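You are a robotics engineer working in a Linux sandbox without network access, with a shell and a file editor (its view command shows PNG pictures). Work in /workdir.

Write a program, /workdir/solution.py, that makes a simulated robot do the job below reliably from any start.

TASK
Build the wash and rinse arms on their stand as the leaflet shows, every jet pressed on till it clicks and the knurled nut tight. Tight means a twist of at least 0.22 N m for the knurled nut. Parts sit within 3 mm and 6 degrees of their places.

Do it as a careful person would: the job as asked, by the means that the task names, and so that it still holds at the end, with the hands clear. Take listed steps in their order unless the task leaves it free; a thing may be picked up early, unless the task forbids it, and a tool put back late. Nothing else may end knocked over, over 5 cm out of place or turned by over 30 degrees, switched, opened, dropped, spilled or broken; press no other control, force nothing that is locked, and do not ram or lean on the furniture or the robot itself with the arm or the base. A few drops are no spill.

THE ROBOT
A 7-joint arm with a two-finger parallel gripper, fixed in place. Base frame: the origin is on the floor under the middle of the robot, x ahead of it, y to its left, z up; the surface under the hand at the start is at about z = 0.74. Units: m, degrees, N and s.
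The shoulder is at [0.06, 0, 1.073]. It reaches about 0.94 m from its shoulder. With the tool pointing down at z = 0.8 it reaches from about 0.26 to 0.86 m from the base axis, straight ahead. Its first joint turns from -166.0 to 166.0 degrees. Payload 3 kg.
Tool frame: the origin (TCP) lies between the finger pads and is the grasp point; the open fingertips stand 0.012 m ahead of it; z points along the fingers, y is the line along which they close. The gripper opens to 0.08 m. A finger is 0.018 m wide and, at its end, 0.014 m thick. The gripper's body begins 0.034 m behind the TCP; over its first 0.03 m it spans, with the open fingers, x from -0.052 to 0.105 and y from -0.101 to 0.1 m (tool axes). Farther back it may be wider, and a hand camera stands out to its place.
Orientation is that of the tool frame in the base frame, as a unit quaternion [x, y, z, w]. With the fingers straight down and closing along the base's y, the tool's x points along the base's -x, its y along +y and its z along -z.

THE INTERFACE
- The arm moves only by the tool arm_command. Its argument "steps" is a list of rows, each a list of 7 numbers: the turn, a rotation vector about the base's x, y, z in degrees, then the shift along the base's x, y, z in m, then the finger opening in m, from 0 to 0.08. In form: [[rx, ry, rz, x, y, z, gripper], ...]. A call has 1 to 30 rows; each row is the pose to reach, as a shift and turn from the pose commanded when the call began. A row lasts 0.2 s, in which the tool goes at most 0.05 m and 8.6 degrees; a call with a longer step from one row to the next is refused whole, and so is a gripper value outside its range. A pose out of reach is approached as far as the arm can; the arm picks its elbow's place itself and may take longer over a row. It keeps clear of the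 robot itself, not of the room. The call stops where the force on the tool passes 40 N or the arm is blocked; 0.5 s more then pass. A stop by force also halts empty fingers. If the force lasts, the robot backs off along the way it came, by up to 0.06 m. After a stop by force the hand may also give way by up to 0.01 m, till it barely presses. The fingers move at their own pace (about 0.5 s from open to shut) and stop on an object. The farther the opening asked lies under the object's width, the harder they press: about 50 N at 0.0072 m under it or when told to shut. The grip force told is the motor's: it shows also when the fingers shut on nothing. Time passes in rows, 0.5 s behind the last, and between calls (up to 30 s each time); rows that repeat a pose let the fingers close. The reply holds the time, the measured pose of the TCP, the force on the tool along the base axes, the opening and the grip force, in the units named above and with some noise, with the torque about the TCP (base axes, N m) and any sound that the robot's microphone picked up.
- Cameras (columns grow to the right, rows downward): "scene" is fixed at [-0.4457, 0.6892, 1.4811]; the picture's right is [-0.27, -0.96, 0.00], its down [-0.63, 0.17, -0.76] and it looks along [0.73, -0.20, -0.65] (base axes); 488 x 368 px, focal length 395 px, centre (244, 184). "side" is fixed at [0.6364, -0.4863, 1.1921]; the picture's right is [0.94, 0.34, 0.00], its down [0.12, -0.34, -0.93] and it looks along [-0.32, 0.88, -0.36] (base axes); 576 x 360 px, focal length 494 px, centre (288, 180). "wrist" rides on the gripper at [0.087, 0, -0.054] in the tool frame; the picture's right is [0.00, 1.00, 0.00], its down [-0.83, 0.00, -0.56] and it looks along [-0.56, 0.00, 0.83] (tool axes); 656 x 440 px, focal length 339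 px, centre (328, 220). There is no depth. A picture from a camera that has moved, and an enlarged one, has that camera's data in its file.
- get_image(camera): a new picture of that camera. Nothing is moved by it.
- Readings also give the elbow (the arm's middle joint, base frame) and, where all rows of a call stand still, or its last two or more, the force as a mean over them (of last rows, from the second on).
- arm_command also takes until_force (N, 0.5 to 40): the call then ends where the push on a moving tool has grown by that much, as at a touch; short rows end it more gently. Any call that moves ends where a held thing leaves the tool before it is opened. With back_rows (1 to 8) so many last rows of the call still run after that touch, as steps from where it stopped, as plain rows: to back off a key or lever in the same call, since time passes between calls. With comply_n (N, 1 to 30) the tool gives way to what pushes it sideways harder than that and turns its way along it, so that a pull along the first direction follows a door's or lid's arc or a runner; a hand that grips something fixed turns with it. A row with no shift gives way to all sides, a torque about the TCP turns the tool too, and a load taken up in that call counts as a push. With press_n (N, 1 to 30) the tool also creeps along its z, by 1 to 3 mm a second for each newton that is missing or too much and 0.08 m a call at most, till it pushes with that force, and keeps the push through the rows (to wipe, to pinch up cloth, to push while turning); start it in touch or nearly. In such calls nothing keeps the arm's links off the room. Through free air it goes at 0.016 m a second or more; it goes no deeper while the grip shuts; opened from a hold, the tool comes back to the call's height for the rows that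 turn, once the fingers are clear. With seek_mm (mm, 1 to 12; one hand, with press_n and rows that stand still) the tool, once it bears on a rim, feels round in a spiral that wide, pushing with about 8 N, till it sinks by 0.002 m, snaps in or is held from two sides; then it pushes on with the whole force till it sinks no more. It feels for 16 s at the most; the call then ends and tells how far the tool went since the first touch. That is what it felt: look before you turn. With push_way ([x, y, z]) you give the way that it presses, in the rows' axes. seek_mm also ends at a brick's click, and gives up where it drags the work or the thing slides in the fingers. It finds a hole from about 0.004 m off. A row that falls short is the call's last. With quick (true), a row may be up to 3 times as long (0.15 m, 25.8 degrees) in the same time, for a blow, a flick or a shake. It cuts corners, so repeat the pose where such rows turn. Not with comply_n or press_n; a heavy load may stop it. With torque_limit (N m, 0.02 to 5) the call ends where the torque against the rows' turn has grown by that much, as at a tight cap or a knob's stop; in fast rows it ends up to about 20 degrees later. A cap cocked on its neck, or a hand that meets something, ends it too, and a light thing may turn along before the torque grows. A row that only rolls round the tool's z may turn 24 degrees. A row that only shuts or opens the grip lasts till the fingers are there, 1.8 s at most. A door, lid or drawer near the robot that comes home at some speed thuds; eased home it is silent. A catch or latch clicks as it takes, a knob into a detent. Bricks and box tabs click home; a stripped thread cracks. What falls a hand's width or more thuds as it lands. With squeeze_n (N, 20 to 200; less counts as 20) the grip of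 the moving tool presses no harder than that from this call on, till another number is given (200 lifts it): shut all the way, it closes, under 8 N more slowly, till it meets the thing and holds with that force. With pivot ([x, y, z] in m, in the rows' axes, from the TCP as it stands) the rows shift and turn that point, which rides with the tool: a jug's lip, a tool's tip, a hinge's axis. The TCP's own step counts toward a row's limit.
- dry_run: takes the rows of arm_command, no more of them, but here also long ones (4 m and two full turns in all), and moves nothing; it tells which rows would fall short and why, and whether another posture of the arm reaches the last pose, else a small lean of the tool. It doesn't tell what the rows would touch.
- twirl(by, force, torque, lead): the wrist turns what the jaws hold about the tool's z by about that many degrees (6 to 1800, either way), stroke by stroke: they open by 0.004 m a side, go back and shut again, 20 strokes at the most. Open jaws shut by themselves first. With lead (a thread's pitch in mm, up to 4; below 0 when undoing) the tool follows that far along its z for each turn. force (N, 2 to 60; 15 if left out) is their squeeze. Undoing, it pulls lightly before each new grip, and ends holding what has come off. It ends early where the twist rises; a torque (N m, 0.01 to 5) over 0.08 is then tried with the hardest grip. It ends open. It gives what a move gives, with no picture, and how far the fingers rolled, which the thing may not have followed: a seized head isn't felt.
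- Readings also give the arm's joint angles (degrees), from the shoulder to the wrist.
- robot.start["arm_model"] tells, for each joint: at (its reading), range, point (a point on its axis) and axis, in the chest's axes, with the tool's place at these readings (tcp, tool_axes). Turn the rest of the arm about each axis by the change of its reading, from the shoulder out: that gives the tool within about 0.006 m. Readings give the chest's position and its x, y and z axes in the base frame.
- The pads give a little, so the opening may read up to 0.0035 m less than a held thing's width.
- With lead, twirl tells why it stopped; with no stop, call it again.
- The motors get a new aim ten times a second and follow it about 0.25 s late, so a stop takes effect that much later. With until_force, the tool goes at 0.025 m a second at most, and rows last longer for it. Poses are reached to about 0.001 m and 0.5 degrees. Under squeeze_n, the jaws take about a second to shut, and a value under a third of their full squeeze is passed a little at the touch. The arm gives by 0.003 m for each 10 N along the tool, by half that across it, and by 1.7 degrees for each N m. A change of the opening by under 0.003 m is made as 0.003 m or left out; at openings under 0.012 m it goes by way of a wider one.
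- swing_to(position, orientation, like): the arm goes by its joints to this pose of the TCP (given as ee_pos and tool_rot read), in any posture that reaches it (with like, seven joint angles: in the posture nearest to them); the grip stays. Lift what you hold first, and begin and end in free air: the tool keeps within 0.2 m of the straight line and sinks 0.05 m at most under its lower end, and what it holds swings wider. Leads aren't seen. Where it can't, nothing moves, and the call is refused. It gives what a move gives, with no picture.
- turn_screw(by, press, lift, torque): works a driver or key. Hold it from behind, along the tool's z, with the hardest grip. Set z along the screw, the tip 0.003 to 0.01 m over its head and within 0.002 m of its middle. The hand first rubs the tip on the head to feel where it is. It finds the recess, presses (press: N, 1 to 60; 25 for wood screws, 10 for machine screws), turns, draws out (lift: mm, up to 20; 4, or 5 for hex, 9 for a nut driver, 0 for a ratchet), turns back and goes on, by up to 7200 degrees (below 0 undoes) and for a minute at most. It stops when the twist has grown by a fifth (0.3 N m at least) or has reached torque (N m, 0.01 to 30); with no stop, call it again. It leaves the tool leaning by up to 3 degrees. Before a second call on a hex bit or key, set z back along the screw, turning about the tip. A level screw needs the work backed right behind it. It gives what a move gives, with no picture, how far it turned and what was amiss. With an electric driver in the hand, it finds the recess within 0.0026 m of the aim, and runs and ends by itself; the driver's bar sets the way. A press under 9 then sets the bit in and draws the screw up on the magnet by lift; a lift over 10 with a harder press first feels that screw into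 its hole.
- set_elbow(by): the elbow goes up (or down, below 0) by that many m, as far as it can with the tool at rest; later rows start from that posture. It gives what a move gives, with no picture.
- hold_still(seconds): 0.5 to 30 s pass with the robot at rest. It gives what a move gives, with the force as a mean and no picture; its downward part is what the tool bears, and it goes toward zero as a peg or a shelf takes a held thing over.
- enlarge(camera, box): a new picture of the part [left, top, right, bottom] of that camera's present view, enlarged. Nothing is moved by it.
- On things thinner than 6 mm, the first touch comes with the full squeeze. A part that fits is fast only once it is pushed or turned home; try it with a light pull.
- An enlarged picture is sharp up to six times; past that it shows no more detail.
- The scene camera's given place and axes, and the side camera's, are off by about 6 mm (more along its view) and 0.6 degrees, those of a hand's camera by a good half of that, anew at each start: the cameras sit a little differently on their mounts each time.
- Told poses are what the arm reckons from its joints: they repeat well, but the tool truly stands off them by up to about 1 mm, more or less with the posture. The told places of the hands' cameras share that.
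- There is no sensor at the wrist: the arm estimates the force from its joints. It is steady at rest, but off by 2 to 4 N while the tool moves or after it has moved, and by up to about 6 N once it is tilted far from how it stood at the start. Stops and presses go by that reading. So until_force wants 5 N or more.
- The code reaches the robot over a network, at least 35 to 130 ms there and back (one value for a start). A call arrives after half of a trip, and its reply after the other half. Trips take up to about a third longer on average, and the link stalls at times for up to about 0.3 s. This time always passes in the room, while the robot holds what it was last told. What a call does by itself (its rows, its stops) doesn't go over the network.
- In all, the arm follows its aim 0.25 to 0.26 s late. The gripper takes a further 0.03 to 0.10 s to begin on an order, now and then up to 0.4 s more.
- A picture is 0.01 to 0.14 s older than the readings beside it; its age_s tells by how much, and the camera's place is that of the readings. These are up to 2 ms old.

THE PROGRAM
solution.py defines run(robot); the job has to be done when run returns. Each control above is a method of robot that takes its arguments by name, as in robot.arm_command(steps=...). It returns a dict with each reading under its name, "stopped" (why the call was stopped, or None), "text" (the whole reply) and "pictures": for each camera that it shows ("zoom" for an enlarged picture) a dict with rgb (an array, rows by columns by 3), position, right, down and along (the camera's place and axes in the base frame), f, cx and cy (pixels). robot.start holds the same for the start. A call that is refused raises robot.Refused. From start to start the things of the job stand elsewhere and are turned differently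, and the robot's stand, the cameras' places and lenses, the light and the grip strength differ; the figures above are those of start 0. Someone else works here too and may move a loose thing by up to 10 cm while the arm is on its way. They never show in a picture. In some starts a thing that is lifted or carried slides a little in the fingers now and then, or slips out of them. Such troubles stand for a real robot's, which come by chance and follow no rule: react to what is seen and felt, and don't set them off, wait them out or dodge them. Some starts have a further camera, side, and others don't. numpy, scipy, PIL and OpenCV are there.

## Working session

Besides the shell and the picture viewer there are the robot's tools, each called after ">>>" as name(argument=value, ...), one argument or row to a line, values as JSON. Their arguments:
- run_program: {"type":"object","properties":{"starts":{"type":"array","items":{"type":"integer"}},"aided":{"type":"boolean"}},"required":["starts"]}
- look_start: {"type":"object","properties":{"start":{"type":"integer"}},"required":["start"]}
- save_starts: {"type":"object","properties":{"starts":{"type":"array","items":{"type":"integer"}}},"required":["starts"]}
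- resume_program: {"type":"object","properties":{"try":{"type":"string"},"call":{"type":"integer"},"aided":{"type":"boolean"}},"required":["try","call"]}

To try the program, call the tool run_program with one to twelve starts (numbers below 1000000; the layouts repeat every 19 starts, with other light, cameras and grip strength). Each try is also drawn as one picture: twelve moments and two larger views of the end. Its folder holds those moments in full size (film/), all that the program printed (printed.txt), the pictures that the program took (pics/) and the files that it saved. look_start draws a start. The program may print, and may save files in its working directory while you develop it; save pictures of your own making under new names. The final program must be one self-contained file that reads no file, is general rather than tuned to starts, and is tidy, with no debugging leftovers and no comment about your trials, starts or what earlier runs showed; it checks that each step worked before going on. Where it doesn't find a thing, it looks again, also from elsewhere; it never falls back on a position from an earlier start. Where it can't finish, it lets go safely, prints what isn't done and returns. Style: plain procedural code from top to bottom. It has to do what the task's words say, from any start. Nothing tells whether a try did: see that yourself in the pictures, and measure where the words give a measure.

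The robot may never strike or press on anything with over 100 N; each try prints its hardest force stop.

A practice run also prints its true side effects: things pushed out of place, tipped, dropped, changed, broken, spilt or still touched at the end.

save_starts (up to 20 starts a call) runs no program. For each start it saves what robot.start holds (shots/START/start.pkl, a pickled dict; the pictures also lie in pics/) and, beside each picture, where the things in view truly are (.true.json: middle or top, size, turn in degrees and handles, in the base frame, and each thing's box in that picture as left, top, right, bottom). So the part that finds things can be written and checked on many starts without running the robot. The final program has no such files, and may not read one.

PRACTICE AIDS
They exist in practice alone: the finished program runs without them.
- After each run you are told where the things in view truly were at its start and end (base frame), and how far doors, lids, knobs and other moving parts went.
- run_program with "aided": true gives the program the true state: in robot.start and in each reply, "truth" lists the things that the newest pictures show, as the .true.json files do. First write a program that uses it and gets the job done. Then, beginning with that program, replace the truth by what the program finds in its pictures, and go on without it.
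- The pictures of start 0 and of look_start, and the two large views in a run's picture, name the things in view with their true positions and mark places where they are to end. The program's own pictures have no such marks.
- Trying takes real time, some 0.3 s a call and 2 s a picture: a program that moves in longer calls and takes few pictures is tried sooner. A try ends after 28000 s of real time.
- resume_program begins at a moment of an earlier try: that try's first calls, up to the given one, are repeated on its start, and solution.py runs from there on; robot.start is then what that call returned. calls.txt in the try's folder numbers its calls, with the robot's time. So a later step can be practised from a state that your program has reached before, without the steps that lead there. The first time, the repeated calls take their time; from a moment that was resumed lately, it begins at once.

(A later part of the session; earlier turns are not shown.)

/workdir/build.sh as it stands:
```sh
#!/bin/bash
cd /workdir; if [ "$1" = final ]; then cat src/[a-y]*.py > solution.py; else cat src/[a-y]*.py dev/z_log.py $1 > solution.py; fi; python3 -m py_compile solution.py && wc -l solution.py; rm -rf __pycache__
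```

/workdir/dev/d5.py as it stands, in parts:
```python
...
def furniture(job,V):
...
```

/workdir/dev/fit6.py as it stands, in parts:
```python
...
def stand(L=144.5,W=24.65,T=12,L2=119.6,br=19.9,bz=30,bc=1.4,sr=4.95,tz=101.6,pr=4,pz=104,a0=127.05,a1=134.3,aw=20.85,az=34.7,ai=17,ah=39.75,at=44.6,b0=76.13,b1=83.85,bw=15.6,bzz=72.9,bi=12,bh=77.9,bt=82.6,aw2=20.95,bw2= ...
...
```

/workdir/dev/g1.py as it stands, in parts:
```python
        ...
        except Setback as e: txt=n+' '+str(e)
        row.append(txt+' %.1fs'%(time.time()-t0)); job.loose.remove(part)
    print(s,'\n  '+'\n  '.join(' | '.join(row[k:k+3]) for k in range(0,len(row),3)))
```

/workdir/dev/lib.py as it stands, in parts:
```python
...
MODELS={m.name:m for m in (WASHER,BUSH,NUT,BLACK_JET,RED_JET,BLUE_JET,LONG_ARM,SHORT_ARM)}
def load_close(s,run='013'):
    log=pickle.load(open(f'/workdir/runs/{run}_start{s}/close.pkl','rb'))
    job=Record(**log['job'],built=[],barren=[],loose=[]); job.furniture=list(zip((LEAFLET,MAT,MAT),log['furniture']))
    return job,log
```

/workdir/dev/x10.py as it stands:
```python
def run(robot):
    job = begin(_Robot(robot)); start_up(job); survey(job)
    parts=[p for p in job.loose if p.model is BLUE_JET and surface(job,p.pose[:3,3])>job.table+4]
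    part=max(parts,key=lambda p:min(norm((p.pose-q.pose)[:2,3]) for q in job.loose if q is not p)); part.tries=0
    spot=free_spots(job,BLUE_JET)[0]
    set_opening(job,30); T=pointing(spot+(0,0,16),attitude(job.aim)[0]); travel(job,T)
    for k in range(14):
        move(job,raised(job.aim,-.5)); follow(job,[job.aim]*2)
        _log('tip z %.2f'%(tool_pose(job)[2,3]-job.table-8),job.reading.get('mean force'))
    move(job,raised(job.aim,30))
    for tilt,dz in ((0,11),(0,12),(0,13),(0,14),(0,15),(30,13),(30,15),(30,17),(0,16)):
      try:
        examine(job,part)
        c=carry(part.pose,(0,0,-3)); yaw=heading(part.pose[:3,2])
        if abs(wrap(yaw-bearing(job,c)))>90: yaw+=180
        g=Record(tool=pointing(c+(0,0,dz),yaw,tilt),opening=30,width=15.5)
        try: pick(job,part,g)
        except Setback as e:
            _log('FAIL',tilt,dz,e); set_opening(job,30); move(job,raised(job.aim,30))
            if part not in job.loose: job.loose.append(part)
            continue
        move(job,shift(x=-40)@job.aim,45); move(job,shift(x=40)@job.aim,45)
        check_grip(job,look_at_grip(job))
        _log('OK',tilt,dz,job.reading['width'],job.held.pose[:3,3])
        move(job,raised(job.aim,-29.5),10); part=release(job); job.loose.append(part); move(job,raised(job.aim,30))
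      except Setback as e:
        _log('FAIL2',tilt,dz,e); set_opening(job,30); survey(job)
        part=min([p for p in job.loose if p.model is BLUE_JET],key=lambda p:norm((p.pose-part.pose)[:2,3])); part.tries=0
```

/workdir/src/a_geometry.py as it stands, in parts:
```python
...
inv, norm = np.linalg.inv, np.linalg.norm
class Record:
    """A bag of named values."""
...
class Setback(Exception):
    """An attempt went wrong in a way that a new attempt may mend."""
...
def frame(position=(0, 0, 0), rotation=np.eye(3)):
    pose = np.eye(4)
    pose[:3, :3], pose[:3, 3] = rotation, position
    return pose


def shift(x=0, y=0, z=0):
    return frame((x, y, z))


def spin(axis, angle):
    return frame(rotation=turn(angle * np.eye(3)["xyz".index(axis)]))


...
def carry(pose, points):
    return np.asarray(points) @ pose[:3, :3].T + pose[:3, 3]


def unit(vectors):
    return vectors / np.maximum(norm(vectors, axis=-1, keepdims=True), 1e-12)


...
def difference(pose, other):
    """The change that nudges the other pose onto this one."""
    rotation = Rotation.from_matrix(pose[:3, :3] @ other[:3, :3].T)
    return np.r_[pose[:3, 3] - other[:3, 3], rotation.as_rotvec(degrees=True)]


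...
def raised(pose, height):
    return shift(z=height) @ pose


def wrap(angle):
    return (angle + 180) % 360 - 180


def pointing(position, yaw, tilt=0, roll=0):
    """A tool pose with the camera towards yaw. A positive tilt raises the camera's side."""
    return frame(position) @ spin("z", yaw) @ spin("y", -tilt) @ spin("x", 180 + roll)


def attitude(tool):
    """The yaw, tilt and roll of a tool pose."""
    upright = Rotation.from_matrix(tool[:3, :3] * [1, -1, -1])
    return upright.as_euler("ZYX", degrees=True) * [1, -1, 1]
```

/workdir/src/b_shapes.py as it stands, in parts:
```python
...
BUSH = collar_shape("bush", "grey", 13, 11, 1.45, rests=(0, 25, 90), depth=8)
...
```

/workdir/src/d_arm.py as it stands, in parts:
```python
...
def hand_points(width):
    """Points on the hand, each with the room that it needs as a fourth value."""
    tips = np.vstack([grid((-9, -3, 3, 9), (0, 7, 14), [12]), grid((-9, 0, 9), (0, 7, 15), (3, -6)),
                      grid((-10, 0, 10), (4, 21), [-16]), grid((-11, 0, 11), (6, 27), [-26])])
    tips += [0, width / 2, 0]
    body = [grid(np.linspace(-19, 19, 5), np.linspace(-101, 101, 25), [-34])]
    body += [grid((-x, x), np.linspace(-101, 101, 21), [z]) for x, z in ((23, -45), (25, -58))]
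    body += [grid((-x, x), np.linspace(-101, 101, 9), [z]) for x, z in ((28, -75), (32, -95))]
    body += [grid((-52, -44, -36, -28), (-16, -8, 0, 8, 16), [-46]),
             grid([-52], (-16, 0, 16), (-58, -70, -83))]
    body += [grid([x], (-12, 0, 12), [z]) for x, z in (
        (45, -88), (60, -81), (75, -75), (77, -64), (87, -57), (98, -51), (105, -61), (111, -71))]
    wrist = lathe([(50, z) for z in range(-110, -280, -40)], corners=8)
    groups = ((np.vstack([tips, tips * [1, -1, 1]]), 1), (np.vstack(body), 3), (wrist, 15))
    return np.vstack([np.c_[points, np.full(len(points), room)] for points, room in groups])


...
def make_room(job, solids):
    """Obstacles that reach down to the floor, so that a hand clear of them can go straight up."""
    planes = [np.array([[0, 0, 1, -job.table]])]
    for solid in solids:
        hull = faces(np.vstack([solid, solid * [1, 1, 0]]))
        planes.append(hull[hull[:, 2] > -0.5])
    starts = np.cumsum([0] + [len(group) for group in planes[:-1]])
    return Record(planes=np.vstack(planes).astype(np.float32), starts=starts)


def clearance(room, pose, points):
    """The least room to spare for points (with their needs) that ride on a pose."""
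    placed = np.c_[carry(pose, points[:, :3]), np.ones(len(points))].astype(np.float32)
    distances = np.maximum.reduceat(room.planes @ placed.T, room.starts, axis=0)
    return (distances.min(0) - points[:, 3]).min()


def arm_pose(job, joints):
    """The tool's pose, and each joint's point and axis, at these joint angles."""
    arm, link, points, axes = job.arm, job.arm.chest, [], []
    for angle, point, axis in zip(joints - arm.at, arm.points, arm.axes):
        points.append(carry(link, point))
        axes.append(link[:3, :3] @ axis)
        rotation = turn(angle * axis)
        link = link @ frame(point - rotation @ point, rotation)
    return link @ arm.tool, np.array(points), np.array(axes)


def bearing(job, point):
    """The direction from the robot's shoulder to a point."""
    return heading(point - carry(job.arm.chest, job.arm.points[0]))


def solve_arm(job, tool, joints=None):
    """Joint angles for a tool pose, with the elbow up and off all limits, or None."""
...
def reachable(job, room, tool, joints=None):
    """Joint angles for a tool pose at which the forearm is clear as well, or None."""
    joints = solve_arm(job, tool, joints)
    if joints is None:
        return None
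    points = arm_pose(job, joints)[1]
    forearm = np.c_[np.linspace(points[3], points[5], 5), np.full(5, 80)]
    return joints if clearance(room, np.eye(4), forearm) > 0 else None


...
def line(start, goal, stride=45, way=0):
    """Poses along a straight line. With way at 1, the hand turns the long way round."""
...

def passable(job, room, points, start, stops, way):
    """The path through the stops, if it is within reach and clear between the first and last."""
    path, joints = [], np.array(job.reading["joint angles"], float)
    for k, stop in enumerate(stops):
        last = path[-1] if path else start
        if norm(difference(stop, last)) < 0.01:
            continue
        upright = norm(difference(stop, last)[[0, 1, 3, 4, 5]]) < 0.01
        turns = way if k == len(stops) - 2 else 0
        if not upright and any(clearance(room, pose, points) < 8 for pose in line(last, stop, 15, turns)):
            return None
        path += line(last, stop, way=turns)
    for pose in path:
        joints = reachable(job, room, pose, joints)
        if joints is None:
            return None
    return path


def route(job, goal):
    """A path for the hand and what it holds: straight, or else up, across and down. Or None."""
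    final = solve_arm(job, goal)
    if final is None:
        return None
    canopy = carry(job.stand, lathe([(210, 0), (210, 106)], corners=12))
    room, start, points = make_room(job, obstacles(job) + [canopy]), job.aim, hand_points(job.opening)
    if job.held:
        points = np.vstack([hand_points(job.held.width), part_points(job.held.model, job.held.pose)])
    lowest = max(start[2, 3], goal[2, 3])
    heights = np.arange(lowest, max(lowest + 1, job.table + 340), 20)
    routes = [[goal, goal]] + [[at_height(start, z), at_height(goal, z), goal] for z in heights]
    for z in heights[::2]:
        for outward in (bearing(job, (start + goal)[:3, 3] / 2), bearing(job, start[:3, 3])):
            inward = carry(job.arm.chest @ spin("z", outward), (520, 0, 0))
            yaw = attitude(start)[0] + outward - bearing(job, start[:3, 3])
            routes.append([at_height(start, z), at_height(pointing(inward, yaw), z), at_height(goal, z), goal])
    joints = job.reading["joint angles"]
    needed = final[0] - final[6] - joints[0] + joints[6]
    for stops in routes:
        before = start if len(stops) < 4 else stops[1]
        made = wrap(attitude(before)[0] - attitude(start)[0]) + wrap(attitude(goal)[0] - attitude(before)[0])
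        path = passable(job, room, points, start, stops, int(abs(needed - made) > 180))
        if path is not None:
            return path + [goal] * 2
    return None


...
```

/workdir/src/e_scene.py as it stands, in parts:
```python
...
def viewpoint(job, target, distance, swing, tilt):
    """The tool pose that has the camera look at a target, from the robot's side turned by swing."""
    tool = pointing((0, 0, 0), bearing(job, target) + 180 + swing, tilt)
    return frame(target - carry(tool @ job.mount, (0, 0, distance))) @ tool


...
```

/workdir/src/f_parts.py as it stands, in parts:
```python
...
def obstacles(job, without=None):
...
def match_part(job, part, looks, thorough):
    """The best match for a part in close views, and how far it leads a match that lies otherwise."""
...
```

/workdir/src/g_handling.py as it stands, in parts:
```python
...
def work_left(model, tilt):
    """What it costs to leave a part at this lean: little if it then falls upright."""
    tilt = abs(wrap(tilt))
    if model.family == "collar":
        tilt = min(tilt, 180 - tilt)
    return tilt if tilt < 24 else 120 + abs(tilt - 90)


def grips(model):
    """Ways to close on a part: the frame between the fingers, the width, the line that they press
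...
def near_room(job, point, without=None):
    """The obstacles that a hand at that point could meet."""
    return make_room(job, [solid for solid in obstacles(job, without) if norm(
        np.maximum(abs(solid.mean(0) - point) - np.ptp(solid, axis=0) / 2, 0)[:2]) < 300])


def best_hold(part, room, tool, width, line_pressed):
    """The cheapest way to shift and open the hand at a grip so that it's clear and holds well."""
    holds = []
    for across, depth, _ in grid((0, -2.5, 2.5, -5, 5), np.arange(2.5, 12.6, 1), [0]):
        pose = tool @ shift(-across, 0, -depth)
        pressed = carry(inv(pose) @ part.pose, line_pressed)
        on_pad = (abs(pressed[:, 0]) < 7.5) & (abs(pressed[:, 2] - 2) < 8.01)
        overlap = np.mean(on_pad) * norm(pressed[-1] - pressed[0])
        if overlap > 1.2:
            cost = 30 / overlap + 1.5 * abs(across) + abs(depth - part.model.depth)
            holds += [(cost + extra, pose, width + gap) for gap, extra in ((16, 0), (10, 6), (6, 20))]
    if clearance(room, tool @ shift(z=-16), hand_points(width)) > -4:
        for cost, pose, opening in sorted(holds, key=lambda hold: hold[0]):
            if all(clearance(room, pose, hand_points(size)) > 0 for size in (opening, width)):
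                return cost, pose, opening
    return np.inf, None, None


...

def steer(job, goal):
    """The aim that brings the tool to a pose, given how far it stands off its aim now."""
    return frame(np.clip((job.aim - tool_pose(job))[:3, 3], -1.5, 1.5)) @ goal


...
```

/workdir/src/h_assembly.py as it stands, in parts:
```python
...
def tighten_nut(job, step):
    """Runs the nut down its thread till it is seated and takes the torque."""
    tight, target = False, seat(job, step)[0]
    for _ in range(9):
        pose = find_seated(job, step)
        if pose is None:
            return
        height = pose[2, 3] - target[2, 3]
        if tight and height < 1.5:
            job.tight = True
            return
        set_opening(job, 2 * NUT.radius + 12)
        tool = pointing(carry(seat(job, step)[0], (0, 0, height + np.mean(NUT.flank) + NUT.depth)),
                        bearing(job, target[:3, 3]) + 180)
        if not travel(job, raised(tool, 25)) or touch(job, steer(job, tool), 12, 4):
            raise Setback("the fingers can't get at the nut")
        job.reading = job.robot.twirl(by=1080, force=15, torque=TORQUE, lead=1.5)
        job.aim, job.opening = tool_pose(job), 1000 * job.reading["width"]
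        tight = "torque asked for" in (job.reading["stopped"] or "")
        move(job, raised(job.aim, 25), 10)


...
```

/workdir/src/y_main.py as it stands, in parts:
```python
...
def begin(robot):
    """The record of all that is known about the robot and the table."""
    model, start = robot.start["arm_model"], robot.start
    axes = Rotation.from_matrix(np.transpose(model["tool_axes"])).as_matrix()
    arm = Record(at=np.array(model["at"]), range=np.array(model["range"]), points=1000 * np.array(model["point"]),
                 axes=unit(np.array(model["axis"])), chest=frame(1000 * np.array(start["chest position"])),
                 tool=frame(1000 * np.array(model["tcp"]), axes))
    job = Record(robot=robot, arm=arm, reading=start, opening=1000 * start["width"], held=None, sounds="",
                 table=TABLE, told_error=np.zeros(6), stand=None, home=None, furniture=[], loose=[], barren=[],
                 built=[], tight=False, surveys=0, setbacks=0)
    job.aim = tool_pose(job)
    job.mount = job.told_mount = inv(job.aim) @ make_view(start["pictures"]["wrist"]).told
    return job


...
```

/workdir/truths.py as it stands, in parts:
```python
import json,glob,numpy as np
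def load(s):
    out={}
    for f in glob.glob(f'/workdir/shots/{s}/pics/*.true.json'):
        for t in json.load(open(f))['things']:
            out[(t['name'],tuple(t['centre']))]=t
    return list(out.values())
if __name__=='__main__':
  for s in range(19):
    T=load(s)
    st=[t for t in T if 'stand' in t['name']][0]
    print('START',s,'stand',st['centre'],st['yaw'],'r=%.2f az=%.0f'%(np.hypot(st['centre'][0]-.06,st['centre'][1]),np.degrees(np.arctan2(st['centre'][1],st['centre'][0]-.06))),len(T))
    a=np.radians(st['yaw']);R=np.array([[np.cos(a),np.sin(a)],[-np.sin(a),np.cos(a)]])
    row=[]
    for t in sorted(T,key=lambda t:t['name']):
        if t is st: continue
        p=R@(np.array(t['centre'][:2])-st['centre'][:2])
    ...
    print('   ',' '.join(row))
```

```bash
cd /workdir && sed -i 's/opening=1000 \* start\["width"\], held/opening=80.0, held/' src/y_main.py && sed -i 's/job.aim, job.opening = tool_pose(job), 1000 \* job.reading\["width"\]/job.aim, job.opening = tool_pose(job), min(1000 * job.reading["width"], 80)/' src/h_assembly.py && ./build.sh dev/x10.py
```

```text
1577 solution.py
```

>>> run_program(
  starts=[13],
)

```text
start 13: the program ran to its end; ended at 244 s after 191 calls; force stops 1, the hardest at 40 N; side effects: none; picture: runs/015_start13/film.png
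truly, at the start (base frame, m): spray arm stand middle [0.354, 0.406, 0.792], turned -40.0 degrees; thrust washer middle [0.297, 0.693, 0.758], turned -45.0 degrees; long wash arm middle [0.122, 0.691, 0.76], turned 45.0 degrees; spacer bush middle [0.577, 0.463, 0.751], turned 141.0 degrees; short rinse arm middle [0.576, 0.115, 0.758], turned 16.0 degrees; thrust washer middle [0.622, 0.368, 0.758], turned -45.0 degrees; black wash jet middle [0.108, 0.556, 0.757], turned 28.0 degrees; black wash jet middle [0.191, 0.539, 0.757], turned 172.0 degrees; black wash jet middle [0.185, 0.66, 0.757], turned -142.0 degrees; black wash jet middle [0.105, 0.602, 0.757], turned -37.0 degrees; black wash jet middle [0.264, 0.614, 0.757], turned 142.0 degrees; black wash jet middle [0.104, 0.49, 0.757], turned -104.0 degrees; red drive jet middle [0.079, 0.794, 0.749], turned -40.0 degrees; red drive jet middle [0.237, 0.726, 0.757], turned 70.0 degrees; blue rinse jet middle [0.488, 0.227, 0.756], turned 145.0 degrees; blue rinse jet middle [0.528, 0.314, 0.756], turned 78.0 degrees
truly, at the end (base frame, m): spray arm stand middle [0.354, 0.406, 0.792], turned -40.0 degrees; thrust washer middle [0.297, 0.693, 0.758], turned -45.0 degrees; long wash arm middle [0.122, 0.691, 0.76], turned 45.0 degrees; spacer bush middle [0.577, 0.463, 0.751], turned 141.0 degrees; short rinse arm middle [0.576, 0.115, 0.758], turned 16.0 degrees; thrust washer middle [0.623, 0.368, 0.758], turned -45.0 degrees; black wash jet middle [0.108, 0.556, 0.757], turned 28.0 degrees; black wash jet middle [0.191, 0.539, 0.757], turned 172.0 degrees; black wash jet middle [0.185, 0.66, 0.757], turned -142.0 degrees; black wash jet middle [0.105, 0.602, 0.757], turned -37.0 degrees; black wash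 jet middle [0.264, 0.614, 0.757], turned 142.0 degrees; black wash jet middle [0.104, 0.49, 0.757], turned -104.0 degrees; red drive jet middle [0.079, 0.794, 0.749], turned -40.0 degrees; red drive jet middle [0.237, 0.726, 0.757], turned 70.0 degrees; blue rinse jet middle [0.487, 0.226, 0.756], turned -127.0 degrees; blue rinse jet middle [0.534, 0.315, 0.756], turned -6.0 degrees
```

```bash
cd /workdir && cut -c1-170 runs/015_start13/log.txt
```

```text
  6     4 stand found [350.7 401.6 740.9] 0.67
 24    22 cal [354.4 405.5 739.9] -40.1 [-2.9  1.4  1.3 -0.2 -0.2  0.4]
 42    44 survey lon(-362,70|0.60) sho(358,-80|0.63) red(-296,172|0.21) red(-456,118|0.18) blu(216,-50|0.32) blu(204,-6|0.29) blu(242,-0|0.28) blu(192,44|0.27) nut(184,-9
 46    55 tip z 15.57 [-0.88, 0.75, 1.4]
 48    57 tip z 15.47 [-0.91, 0.76, 1.4]
 50    59 tip z 14.57 [-0.57, 0.57, 1.56]
 52    60 tip z 14.57 [-0.61, 0.57, 1.56]
 54    62 tip z 13.37 [-0.68, 0.04, 1.45]
 56    64 tip z 13.37 [-0.69, 0.02, 1.47]
 58    66 tip z 12.47 [-1.06, 0.04, 1.64]
 60    68 tip z 12.47 [-1.11, 0.06, 1.61]
 62    70 tip z 12.47 [-1.56, -0.23, 4.29]
 64    72 tip z 12.47 [-1.47, -0.21, 4.33]
 66    74 tip z 12.47 [-2.33, -0.51, 7.03]
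 68    76 tip z 12.47 [-2.33, -0.52, 7.08]
 70    78 tip z 12.37 [-3.15, -0.79, 9.66]
 72    79 tip z 12.37 [-3.18, -0.82, 9.65]
 79    89  match blue jet 2 False 0.88+0.48 [194.6  42.9  15.9] lean 91 
 80    90 SETBACK there is no free way to the blue jet
 80    90 FAIL 0 11 there is no free way to the blue jet
 88   102  match blue jet 2 False 0.80+0.54 [194.4  43.1  15.4] lean 93 
 89   103 SETBACK there is no free way to the blue jet
 89   103 FAIL 0 12 there is no free way to the blue jet
 97   114  match blue jet 2 False 0.81+0.46 [194.5  43.1  15.6] lean 93 
 98   116 SETBACK there is no free way to the blue jet
 98   116 FAIL 0 13 there is no free way to the blue jet
106   127  match blue jet 2 False 0.88+0.55 [194.5  43.1  15.5] lean 90 
107   128 SETBACK there is no free way to the blue jet
107   128 FAIL 0 14 there is no free way to the blue jet
115   140  match blue jet 2 False 0.88+0.61 [194.5  43.2  15.5] lean 91 
116   141 SETBACK there is no free way to the blue jet
116   141 FAIL 0 15 there is no free way to the blue jet
124   152  match blue jet 2 False 0.87+0.61 [194.6  43.1  15.7] lean 92 
133   167  picked sc 0.84 [-0.   0.1  0.1 -0.6  0.1 -0.3] w 13.9
137   169  grip 0.88/0.90 [ 0.4  0.1  0.2 -0.1 -1.   0.2] d001
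137   169 OK 30 13 0.0139 [-9.4  0.1  9.5]
138   170  release z29.2 [-0.7, -1.3, 0.7]
147   183  match blue jet 2 False 0.88+0.53 [193.9  42.9  15.7] lean 91 
156   198  picked sc 0.85 [-0.   0.2  0.1 -0.5  0.1 -0.3] w 13.9
160   199  grip 0.88/0.89 [-0.   0.   0.1 -0.1 -0.5  0.5] d002
160   199 OK 30 15 0.0139 [-9.2  0.  11.5]
161   201  release z30.5 [-0.4, -0.1, -0.2]
170   213  match blue jet 2 False 0.86+0.59 [193.5  43.9  15.7] lean 90 
178   225    < arm_command heard=None stopped in row 1: the force on the tool passed its limit at 40 N (the  z37.9 [-1.2, -0.6, 4.6] 
179   228 SETBACK the part left the fingers
179   228 FAIL 30 17 the part left the fingers
188   240  match blue jet 2 False 0.89+0.63 [196.6  46.3  15.8] lean 90 
189   242 SETBACK there is no free way to the blue jet
189   242 FAIL 0 16 there is no free way to the blue jet
```

```bash
cd /workdir && python3 - <<'EOF'
s=open('dev/x10.py').read()
a=s.index('    spot=free'); b=s.index('    for tilt,dz')
s=s[:a]+s[b:]
s=s.replace('((0,11),(0,12),(0,13),(0,14),(0,15),(30,13),(30,15),(30,17),(0,16))','((0,11),(0,12),(0,12.7),(0,13.4),(0,14),(30,15.7),(30,16.3),(0,14.7))')
s=s.replace("if abs(wrap(yaw-bearing(job,c)))>90: yaw+=180","if abs(wrap(yaw-bearing(job,c)-225))>90: yaw+=180")
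open('dev/x10.py','w').write(s)
EOF
./build.sh dev/x10.py
```

```text
1571 solution.py
```

>>> run_program(
  starts=[13],
)

```text
start 13: the program ran to its end; ended at 246 s after 212 calls; force stops 0; side effects: none; picture: runs/016_start13/film.png
truly, at the start (base frame, m): spray arm stand middle [0.354, 0.406, 0.792], turned -40.0 degrees; thrust washer middle [0.297, 0.693, 0.758], turned -45.0 degrees; long wash arm middle [0.122, 0.691, 0.76], turned 45.0 degrees; spacer bush middle [0.577, 0.463, 0.751], turned 141.0 degrees; short rinse arm middle [0.576, 0.115, 0.758], turned 16.0 degrees; thrust washer middle [0.622, 0.368, 0.758], turned -45.0 degrees; black wash jet middle [0.108, 0.556, 0.757], turned 28.0 degrees; black wash jet middle [0.191, 0.539, 0.757], turned 172.0 degrees; black wash jet middle [0.185, 0.66, 0.757], turned -142.0 degrees; black wash jet middle [0.105, 0.602, 0.757], turned -37.0 degrees; black wash jet middle [0.264, 0.614, 0.757], turned 142.0 degrees; black wash jet middle [0.104, 0.49, 0.757], turned -104.0 degrees; red drive jet middle [0.079, 0.794, 0.749], turned -40.0 degrees; red drive jet middle [0.237, 0.726, 0.757], turned 70.0 degrees; blue rinse jet middle [0.488, 0.227, 0.756], turned 145.0 degrees; blue rinse jet middle [0.528, 0.314, 0.756], turned 78.0 degrees
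truly, at the end (base frame, m): spray arm stand middle [0.354, 0.406, 0.792], turned -40.0 degrees; thrust washer middle [0.297, 0.693, 0.758], turned -45.0 degrees; long wash arm middle [0.122, 0.691, 0.76], turned 45.0 degrees; spacer bush middle [0.577, 0.463, 0.751], turned 141.0 degrees; short rinse arm middle [0.576, 0.115, 0.758], turned 16.0 degrees; thrust washer middle [0.622, 0.368, 0.758], turned -45.0 degrees; black wash jet middle [0.108, 0.556, 0.757], turned 28.0 degrees; black wash jet middle [0.191, 0.539, 0.757], turned 172.0 degrees; black wash jet middle [0.185, 0.66, 0.757], turned -142.0 degrees; black wash jet middle [0.105, 0.602, 0.757], turned -37.0 degrees; black wash jet middle [0.264, 0.614, 0.757], turned 142.0 degrees; black wash jet middle [0.104, 0.49, 0.757], turned -104.0 degrees; red drive jet middle [0.079, 0.794, 0.749], turned -40.0 degrees; red drive jet middle [0.237, 0.726, 0.757], turned 70.0 degrees; blue rinse jet middle [0.489, 0.229, 0.756], turned 53.0 degrees; blue rinse jet middle [0.53, 0.314, 0.756], turned -11.0 degrees
```

```bash
cd /workdir && cut -c1-130 runs/016_start13/log.txt | grep -E "OK|FAIL|<|grip"
```

```text
 60    70  grip 0.86/0.88 [ 0.3 -0.1  0.1  0.   0.3  0.3] d001
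 60    70 OK 0 11 0.0141 [ 3.3 -0.1 11.9]
 81    94  grip 0.86/0.86 [ 0.  -0.1 -0.2  0.  -0.2  0.1] d002
 81    94 OK 0 12 0.0141 [ 3.  -0.1 12.1]
102   118  grip 0.87/0.88 [ 0.3 -0.1 -0.1  0.  -0.1  0. ] d003
102   118 OK 0 12.7 0.0141 [ 3.6 -0.1 12.8]
123   142  grip 0.84/0.88 [-0.3 -0.  -0.3  0.  -0.1  0.5] d004
123   142 OK 0 13.4 0.0141 [ 2.7 -0.  13.5]
144   166  grip 0.86/0.88 [-0.3  0.  -0.2 -0.   0.8  0.4] d005
144   166 OK 0 14 0.0139 [ 3.2  0.  13.8]
165   190  grip 0.82/0.84 [-0.2  0.  -0.3  0.  -0.9 -0.1] d006
165   190 OK 30 15.7 0.0132 [-5.4  0.  15.1]
187   216  grip 0.84/0.85 [ 0.2 -0.1 -0.1 -0.1 -1.   0.2] d007
187   216 OK 30 16.3 0.0132 [-5.1 -0.1 16. ]
209   242  grip 0.88/0.88 [ 0.2  0.  -0.1 -0.   0.6  0.5] d008
209   242 OK 0 14.7 0.0136 [ 3.   0.  14.3]
```

```bash
cd /workdir && python3 - <<'EOF'
p='src/d_arm.py'; s=open(p).read()
a=s.index('def clearance'); b=s.index('def arm_pose')
s=s[:a]+'''def gaps(room, pose, points):
    """How much room points (with their needs) that ride on a pose have to spare over each plane."""
    placed = np.c_[carry(pose, points[:, :3]), np.ones(len(points))].astype(np.float32)
    return room.planes @ placed.T - points[:, 3].astype(np.float32)


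def clearance(room, pose, points):
    return np.maximum.reduceat(gaps(room, pose, points), room.starts, axis=0).min()


def lift_needed(room, pose, points, up):
    """How far the points have to go along a direction to be clear."""
    spare, rates = gaps(room, pose, points), np.maximum(room.planes[:, :3] @ up, 1e-4).astype(np.float32)
    return max(0.0, float(np.minimum.reduceat(-spare / rates[:, None], room.starts, axis=0).max()))


'''+s[b:]
open(p,'w').write(s)

p='src/g_handling.py'; s=open(p).read()
s=s.replace('return tilt if tilt < 24 else','return tilt if tilt < 31 else')
a=s.index('def best_hold'); b=s.index('def steer')
s=s[:a]+'''def holds(part, room, tool, width, line_pressed):
    """Ways to shift and open the hand at a grip so that it's clear and holds, each with a cost."""
    ahead = unit(np.cross(tool[:3, 1], (0, 0, -1)))
    up, found = np.cross(tool[:3, 1], ahead), []
    for aside in (0, -2.5, 2.5, -5, 5):
        start = frame(aside * ahead) @ tool @ shift(z=-part.model.depth)
        for gap, extra in ((16, 0), (10, 6), (6, 20)):
            points = np.vstack([hand_points(width + gap), hand_points(width)])
            lift = lift_needed(room, start, points, up)
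            pose = frame(lift * up) @ start
            pressed = carry(inv(pose) @ part.pose, line_pressed)
            outside = norm(np.maximum(abs(pressed[:, ::2] - (0, 2.5)) - (7.5, 8), 0), axis=1)
            overlap = np.mean(np.interp(outside, (0, 1.5, 3.2), (1, 0.4, 0.12), right=0)) * norm(pressed[-1] - pressed[0])
            if overlap > 0.6:
                found.append((30 / overlap + 1.5 * abs(aside) + lift + extra, pose, width + gap))
            if lift == 0 or lift > 30:
                break
    return sorted(found, key=lambda hold: hold[0])


def plan_grasp(job, part, straight):
    """The best grasp of a part. Straight asks for one along its axis, where there is a choice."""
    room, options, best = near_room(job, part.pose[:3, 3], part), [], Record(cost=np.inf)
    liked = attitude(job.aim)[0] + 50 * part.tries
    for grip, width, line_pressed, work in grips(part.model):
        tool = part.pose @ grip @ spin("x", 180)
        if tool[2, 2] < -0.55 and abs(tool[2, 1]) < 0.42:
            yaw, tilt, roll = attitude(tool)
            cost = work * (1 + 2 * straight) + abs(roll) / 2 + abs(tilt) / 10 + abs(wrap(yaw - liked)) / 40
            options += [(cost, work, tool, width, line_pressed)] * bool(tilt > -36)
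    for cost, work, tool, width, line_pressed in sorted(options, key=lambda option: option[0]):
        if cost + 6 > best.cost:
            break
        if reachable(job, room, raised(tool @ shift(z=-10), 5)) is None:
            continue
        for extra, pose, opening in holds(part, room, tool, width, line_pressed)[:4]:
            if cost + extra < best.cost and reachable(job, room, pose) is not None and route(job, raised(pose, 35)):
                best = Record(cost=cost + extra, tool=pose, opening=opening, width=width, ready=work < 100)
    if best.cost == np.inf:
        raise Setback(f"the fingers can't get at the {part.model.name}")
    return best


'''+s[b:]
open(p,'w').write(s)
EOF
cd dev; sed -i 's/row.append(txt+/if g.cost>12 or "can" in txt or time.time()-t0>1: row.append(txt+/; s/; job.loose.remove(part)/\n        job.loose.remove(part)/' g1.py; export OMP_NUM_THREADS=1; (python3 g1.py 0,4,16 > ../tmp/fa.txt &  python3 g1.py 11,12, > ../tmp/fb.txt; wait); cat ../tmp/fa.txt ../tmp/fb.txt
```

```text
0 
  blue  l90 c146 [-20.  16.] [ 4. 11.] o32 ->t47 l23 2.0s | blue  l91 c172 [-30. -17.] [ 7. 13.] o26 ->t44 l16 0.4s | blue  l90 c131 [55.  0.] [-8.  9.] o32 ->t-25 l10 0.3s
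  blue  l90 c181 [-19. -16.] [ 8. 13.] o26 ->t43 l27 0.6s | nut l24 c24 [-4.  0.] [-1.  6.] o50 9.9s | black l132 c225 [ 3. -0.] [ 2. 10.] o34 ->t36 l99 0.2s
  black l90 c164 [-29. -17.] [ 7. 13.] o28 ->t45 l15 0.3s
4 
  blue  l90 c122 [55.  0.] [-4.  7.] o32 ->t-22 l13 0.2s | blue  l90 c124 [-35.  -0.] [5. 9.] o32 ->t35 l20 0.2s | blue  l123 c276 [-23.  -0.] [10. 12.] o32 ->t10 l90 1.1s
  blue  l91 c132 [-26.  -0.] [4. 9.] o32 ->t42 l23 0.2s | black l90 c122 [-35.  -0.] [4. 7.] o34 ->t35 l20 0.2s | bush l23 c20 [11. 16.] [-0.  9.] o42 0.4s
16 
  red j l180 c242 [-30.   0.] [ 2. 10.] o34 ->t44 l106 0.6s | blue  l90 c131 [-25.  -0.] [1. 8.] o32 ->t51 l14 0.8s | blue  l90 c151 [-20.  -0.] [9. 9.] o26 ->t40 l30 0.4s
  blue  l90 c120 [55.  0.] [-4.  7.] o32 ->t-22 l13 0.2s | blue  l91 c126 [-31.  -0.] [4. 8.] o32 ->t37 l23 0.2s | black l132 c252 [ -1. -22.] [-0. 16.] o34 ->t45 l90 1.0s
  washe l0 c13 [ 5. -0.] [0. 6.] o52 0.2s
11 
  red j l1 c30 [-20.  -1.] [-0.  7.] o34 1.2s | red jet the fingers can't get at the red jet 2.4s | blue  l91 c121 [-36.  -0.] [4. 7.] o32 ->t33 l22 0.2s
  blue  l89 c120 [-34.  -0.] [4. 7.] o32 ->t33 l22 0.2s | blue  l90 c121 [-35.  -0.] [4. 7.] o32 ->t32 l23 0.2s | blue  l90 c122 [55.  0.] [-4.  7.] o32 ->t-22 l13 0.2s
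  black l1 c7 [ 1. -1.] [-2.  4.] o34 1.6s | washe l1 c19 [-11.  -0.] [-0.  6.] o52 0.6s | bush l2 c19 [-16.   1.] [0. 8.] o42 0.8s
12 
  blue  l90 c129 [50. -0.] [-6.  5.] o32 ->t-16 l24 0.2s | blue  l90 c128 [45.  0.] [-4.  7.] o32 ->t-28 l17 3.0s | blue  l90 c174 [-29.  17.] [ 7. 13.] o26 ->t44 l16 0.4s
  blue  l90 c129 [45.  0.] [-4.  7.] o32 ->t-28 l17 0.2s | black l90 c233 [45. -0.] [-0. 12.] o34 ->t45 l90 0.3s | bush the fingers can't get at the bush 0.7s
```

```bash
cd /workdir && sed -i 's/grid((-9, -3, 3, 9), (0, 7, 14), \[12\])/grid(np.linspace(-9, 9, 5), np.linspace(0, 14, 5), [12])/' src/d_arm.py && cd dev && cat > g3.py <<'EOF'
from lib import *
for s,i in ((11,3),(12,17),(0,8)):
    job,log=load_close(s); job.stand=raised(job.stand,.5); job.table+=.5; job.furniture=[(m,raised(p,.5)) for m,p in job.furniture]
    job.arm=log['job']['arm']; job.held=None; job.opening=50
    job.loose=[Record(model=MODELS[n],pose=p,exact=MODELS[n].family=='arm',tries=0) for n,p,sc,L in log['parts']]
    job.aim=viewpoint(job,job.stand[:3,3],300,0,0); job.reading={'joint angles':solve_arm(job,job.aim)}
    part=job.loose[i]; L=[g for g in log['parts'][i][3] if g][:2]; job.loose=job.loose[i:]
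    f,lead=match_part(job,part,L,part.model is BUSH); part.pose=f.pose; part.exact=True
    room=near_room(job,part.pose[:3,3],part); k=0
    print(s,'leaflet',(inv(job.stand)@job.furniture[0][1])[:3,3])
    for grip,width,lp,work in grips(part.model):
        tool=part.pose@grip@spin('x',180)
        if not(tool[2,2]<-.55 and abs(tool[2,1])<.42) or (s==0 and work>0): continue
        T=raised(tool@shift(z=-10),5); q=solve_arm(job,T)
        if q is None: continue
        a=attitude(tool); a[0]=wrap(a[0]-bearing(job,T[:3,3]))
        H=holds(part,room,tool,width,lp); fa=reachable(job,room,T) is not None
        r=H and bool(route(job,raised(H[0][1],35)))
        if s==0 and r: continue
        k+=1
        if k<14: print(a.round(),work,'forearm',fa,len(H),'lift %.0f'%lift_needed(room,tool@shift(z=-8),hand_points(width+6),np.array([0,0,1.])),r,q.round())
    print(k)
EOF
python3 g3.py
```

```text
11 leaflet [-13.63 243.07   0.  ]
[-43.  38.   2.] 100 forearm False 9 lift 6 True [  73.   82.   -5.   39.  -36.   37. -108.]
[-43.  43.   2.] 101 forearm False 9 lift 7 True [ 74.  80.  -7.  43. -44.  33. -99.]
[-43.  48.   2.] 106 forearm False 9 lift 9 False [ 75.  80.  -9.  45. -53.  32. -90.]
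[-43.  53.   2.] 111 forearm False 9 lift 10 False [ 75.  79. -10.  46. -62.  32. -81.]
[-27.  28.   2.] 100 forearm False 15 lift 4 True [  70.   81.   -2.   40.  -17.   34. -139.]
[-28.  33.   2.] 100 forearm False 15 lift 4 True [  70.   78.   -4.   48.  -24.   26. -132.]
[-28.  38.   2.] 100 forearm False 15 lift 5 False [  72.   77.   -7.   51.  -31.   21. -122.]
[-28.  43.   2.] 101 forearm False 15 lift 5 False [  74.   77.  -12.   53.  -38.   16. -112.]
[-29.  48.   3.] 106 forearm False 12 lift 9 False [ 75.  77. -16.  53. -50.  13. -98.]
[-29.  53.   3.] 111 forearm False 12 lift 10 False [ 77.  78. -20.  53. -61.  11. -83.]
[-12.  24.   2.] 25 forearm False 15 lift 4 True [  68.   83.   -1.   35.   -4.   38. -165.]
[-13.  29.   2.] 100 forearm False 15 lift 4 False [  68.   78.   -1.   47.   -7.   27. -162.]
[-13.  34.   3.] 100 forearm False 15 lift 5 False [  69.   76.   -2.   53.  -10.   18. -158.]
59
12 leaflet [ 59.33 243.43   0.  ]
[-123.  -48.   23.] 243 forearm False 0 lift 38 [] [  49.   72.   17.   61.   73.   14. -124.]
[-126.  -44.   21.] 238 forearm False 0 lift 29 [] [  50.   72.   16.   62.   58.   11. -109.]
[-128.  -39.   19.] 233 forearm False 0 lift 20 [] [ 51.  71.  13.  64.  43.  10. -92.]
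[-130.  -34.   18.] 228 forearm False 0 lift 10 [] [ 53.  70.   9.  64.  31.  12. -77.]
[-132.  -29.   17.] 223 forearm False 15 lift 4 False [ 55.  70.   5.  63.  21.  15. -65.]
[-134.  -25.   17.] 222 forearm False 15 lift 3 False [ 57.  71.   2.  61.  12.  20. -54.]
[-135.  -20.   16.] 227 forearm False 15 lift 2 False [ 57.  71.   0.  58.   4.  26. -46.]
[-137.  -15.   16.] 232 forearm False 15 lift 2 False [ 58.  73.  -0.  52.  -2.  33. -40.]
[-138.  -10.   15.] 237 forearm False 15 lift 1 False [ 59.  77.  -1.  44.  -6.  42. -36.]
[-140.  -56.    0.] 248 forearm False 0 lift 46 [] [  48.   73.   12.   58.   74.   29. -111.]
[-140.  -51.    0.] 243 forearm False 0 lift 36 [] [  49.   72.   11.   58.   65.   28. -102.]
[-140.  -46.    0.] 238 forearm False 0 lift 27 [] [ 50.  72.   9.  58.  56.  28. -92.]
[-140.  -41.    0.] 233 forearm False 0 lift 17 [] [ 51.  72.   7.  57.  46.  29. -82.]
31
0 leaflet [-75.2  198.26   0.  ]
0
```

```bash
cd /workdir/dev && cat >> g3.py <<'EOF'
    if s==11:
        T=pointing(part.pose[:3,3]+(0,0,8),bearing(job,part.pose[:3,3]),28); q=solve_arm(job,T); P=arm_pose(job,q)[1]; print(P-(0,0,job.table))
        fa=np.c_[np.linspace(P[3],P[5],5),np.full(5,80)]
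        G=np.maximum.reduceat(gaps(room,np.eye(4),fa),room.starts,axis=0); print(G.min(1).round())
EOF
python3 g3.py | sed -n 16,28p
```

```text
[[ 60.1    0.   333.74]
 [ 60.1    0.   333.74]
 [178.5  289.02 381.79]
 [183.31 300.62 300.24]
 [323.31 642.18 166.14]
 [323.31 642.18 166.14]
 [371.85 760.57 113.02]]
[ 86.  75.  75. 123.  61.  62.  61. 109.  61.  52.  -3. -15. 196.  78.  57.  57.  57.  57.  63.]
12 leaflet [ 59.33 243.43   0.  ]
[-123.  -48.   23.] 243 forearm False 0 lift 38 [] [  49.   72.   17.   61.   73.   14. -124.]
[-126.  -44.   21.] 238 forearm False 0 lift 29 [] [  50.   72.   16.   62.   58.   11. -109.]
[-128.  -39.   19.] 233 forearm False 0 lift 20 [] [ 51.  71.  13.  64.  43.  10. -92.]
[-130.  -34.   18.] 228 forearm False 0 lift 10 [] [ 53.  70.   9.  64.  31.  12. -77.]
```

```bash
cd /workdir/dev && cat >> g3.py <<'EOF'
        point=part.pose[:3,3]; S=[solid for solid in obstacles(job, part) if norm(np.maximum(abs(solid.mean(0) - point) - np.ptp(solid, axis=0) / 2, 0)[:2]) < 300]
        for k in (10,11): print('XX',carry(inv(job.stand),S[k-1]).min(0),carry(inv(job.stand),S[k-1]).max(0),G[k])
        print('XX',carry(inv(job.stand),fa[:,:3]))
EOF
python3 g3.py | grep -A4 XX | head -8
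```

```text
XX [-134.3   17.    34.2] [-127.05   20.95   44.1 ] [346.74 259.3  171.86  84.41  -3.03]
XX [-134.3   -20.95   34.2 ] [-127.05  -17.     44.1 ] [234.49 143.35  52.22 -15.45  29.65]
XX [[ -28.13 -320.82  300.24]
 [ -62.93 -235.35  266.71]
 [ -97.73 -149.87  233.19]
 [-132.53  -64.4   199.66]
 [-167.32   21.07  166.14]]
```

```bash
cd /workdir && python3 - <<'EOF'
p='src/d_arm.py'; s=open(p).read()
s=s.replace("planes.append(hull[hull[:, 2] > -0.5])","planes.append(np.vstack([hull[hull[:, 2] > -0.5], (0, 0, 1, -solid[:, 2].max())]))")
s=s.replace('np.full(5, 80)','np.full(5, 75)')
a=s.index('def passable'); b=s.index('def route')
s=s[:a]+'''def passable(job, rooms, points, stops, way):
    """The path through the stops, if it is within reach and its legs across are clear of all rooms."""
    path, joints = [], np.array(job.reading["joint angles"], float)
    for k, (last, stop) in enumerate(zip([job.aim] + stops, stops)):
        change, turns = difference(stop, last), way if k == len(stops) - 2 else 0
        if norm(np.delete(change, 2)) > 0.01 and any(
                clearance(room, pose, points) < 8 for pose in line(last, stop, 15, turns) for room in rooms):
            return None
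        path += line(last, stop, way=turns) * bool(norm(change) > 0.01)
    for pose in path:
        joints = reachable(job, rooms[0], pose, joints)
        if joints is None:
            return None
    return path


'''+s[b:]
s=s.replace('''    room, start, points = make_room(job, obstacles(job) + [canopy]), job.aim, hand_points(job.opening)
''','''    rooms = make_room(job, obstacles(job)), make_room(job, [canopy])
    start, points = job.aim, hand_points(job.opening)
''').replace('passable(job, room, points, start, stops, int','passable(job, rooms, points, stops, int')
open(p,'w').write(s)
EOF
cd dev; export OMP_NUM_THREADS=1; (python3 g1.py 0, > ../tmp/fa.txt &  python3 g1.py 11,12, > ../tmp/fb.txt; wait); cat ../tmp/fa.txt ../tmp/fb.txt; cd ..; ./build.sh
```

```text
0 
  blue  l90 c146 [-20.  16.] [ 4. 11.] o32 ->t47 l23 2.0s | blue  l91 c172 [-30. -17.] [ 7. 13.] o26 ->t44 l16 0.5s | blue  l90 c137 [55.  0.] [-7. 12.] o32 ->t-32 l3 0.4s
  blue  l90 c181 [-19. -16.] [ 8. 13.] o26 ->t43 l27 0.7s | nut l24 c24 [-4.  0.] [-1.  6.] o50 10.2s | black l132 c225 [ 3. -0.] [ 2. 10.] o34 ->t36 l99 0.2s
  black l90 c129 [-30.  -0.] [ 5. 10.] o34 ->t42 l18 0.2s
11 
  red j l1 c30 [-20.  -1.] [-0.  7.] o34 1.2s | red j l3 c37 [-24.  -3.] [0. 8.] o34 1.6s | blue  l91 c121 [-36.  -0.] [4. 7.] o32 ->t33 l22 0.2s
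  blue  l89 c120 [-34.  -0.] [4. 7.] o32 ->t33 l22 0.2s | blue  l90 c121 [-35.  -0.] [4. 7.] o32 ->t32 l23 0.2s | blue  l90 c122 [55.  0.] [-4.  7.] o32 ->t-22 l13 0.2s
  washe l1 c19 [-11.  -0.] [-0.  6.] o52 0.6s | bush l2 c19 [-16.   1.] [0. 8.] o42 0.8s
12 
  blue  l90 c126 [50. -0.] [-4.  7.] o32 ->t-25 l15 0.3s | blue  l90 c128 [45.  0.] [-4.  7.] o32 ->t-28 l17 3.3s | blue  l90 c174 [-29.  17.] [ 7. 13.] o26 ->t44 l16 0.5s
  blue  l90 c129 [45.  0.] [-4.  7.] o32 ->t-28 l17 0.3s | black l90 c233 [45. -0.] [-0. 12.] o34 ->t45 l90 0.3s | bush l89 c227 [-26.   0.] [0. 8.] o42 ->t53 l168 0.3s
1558 solution.py
```

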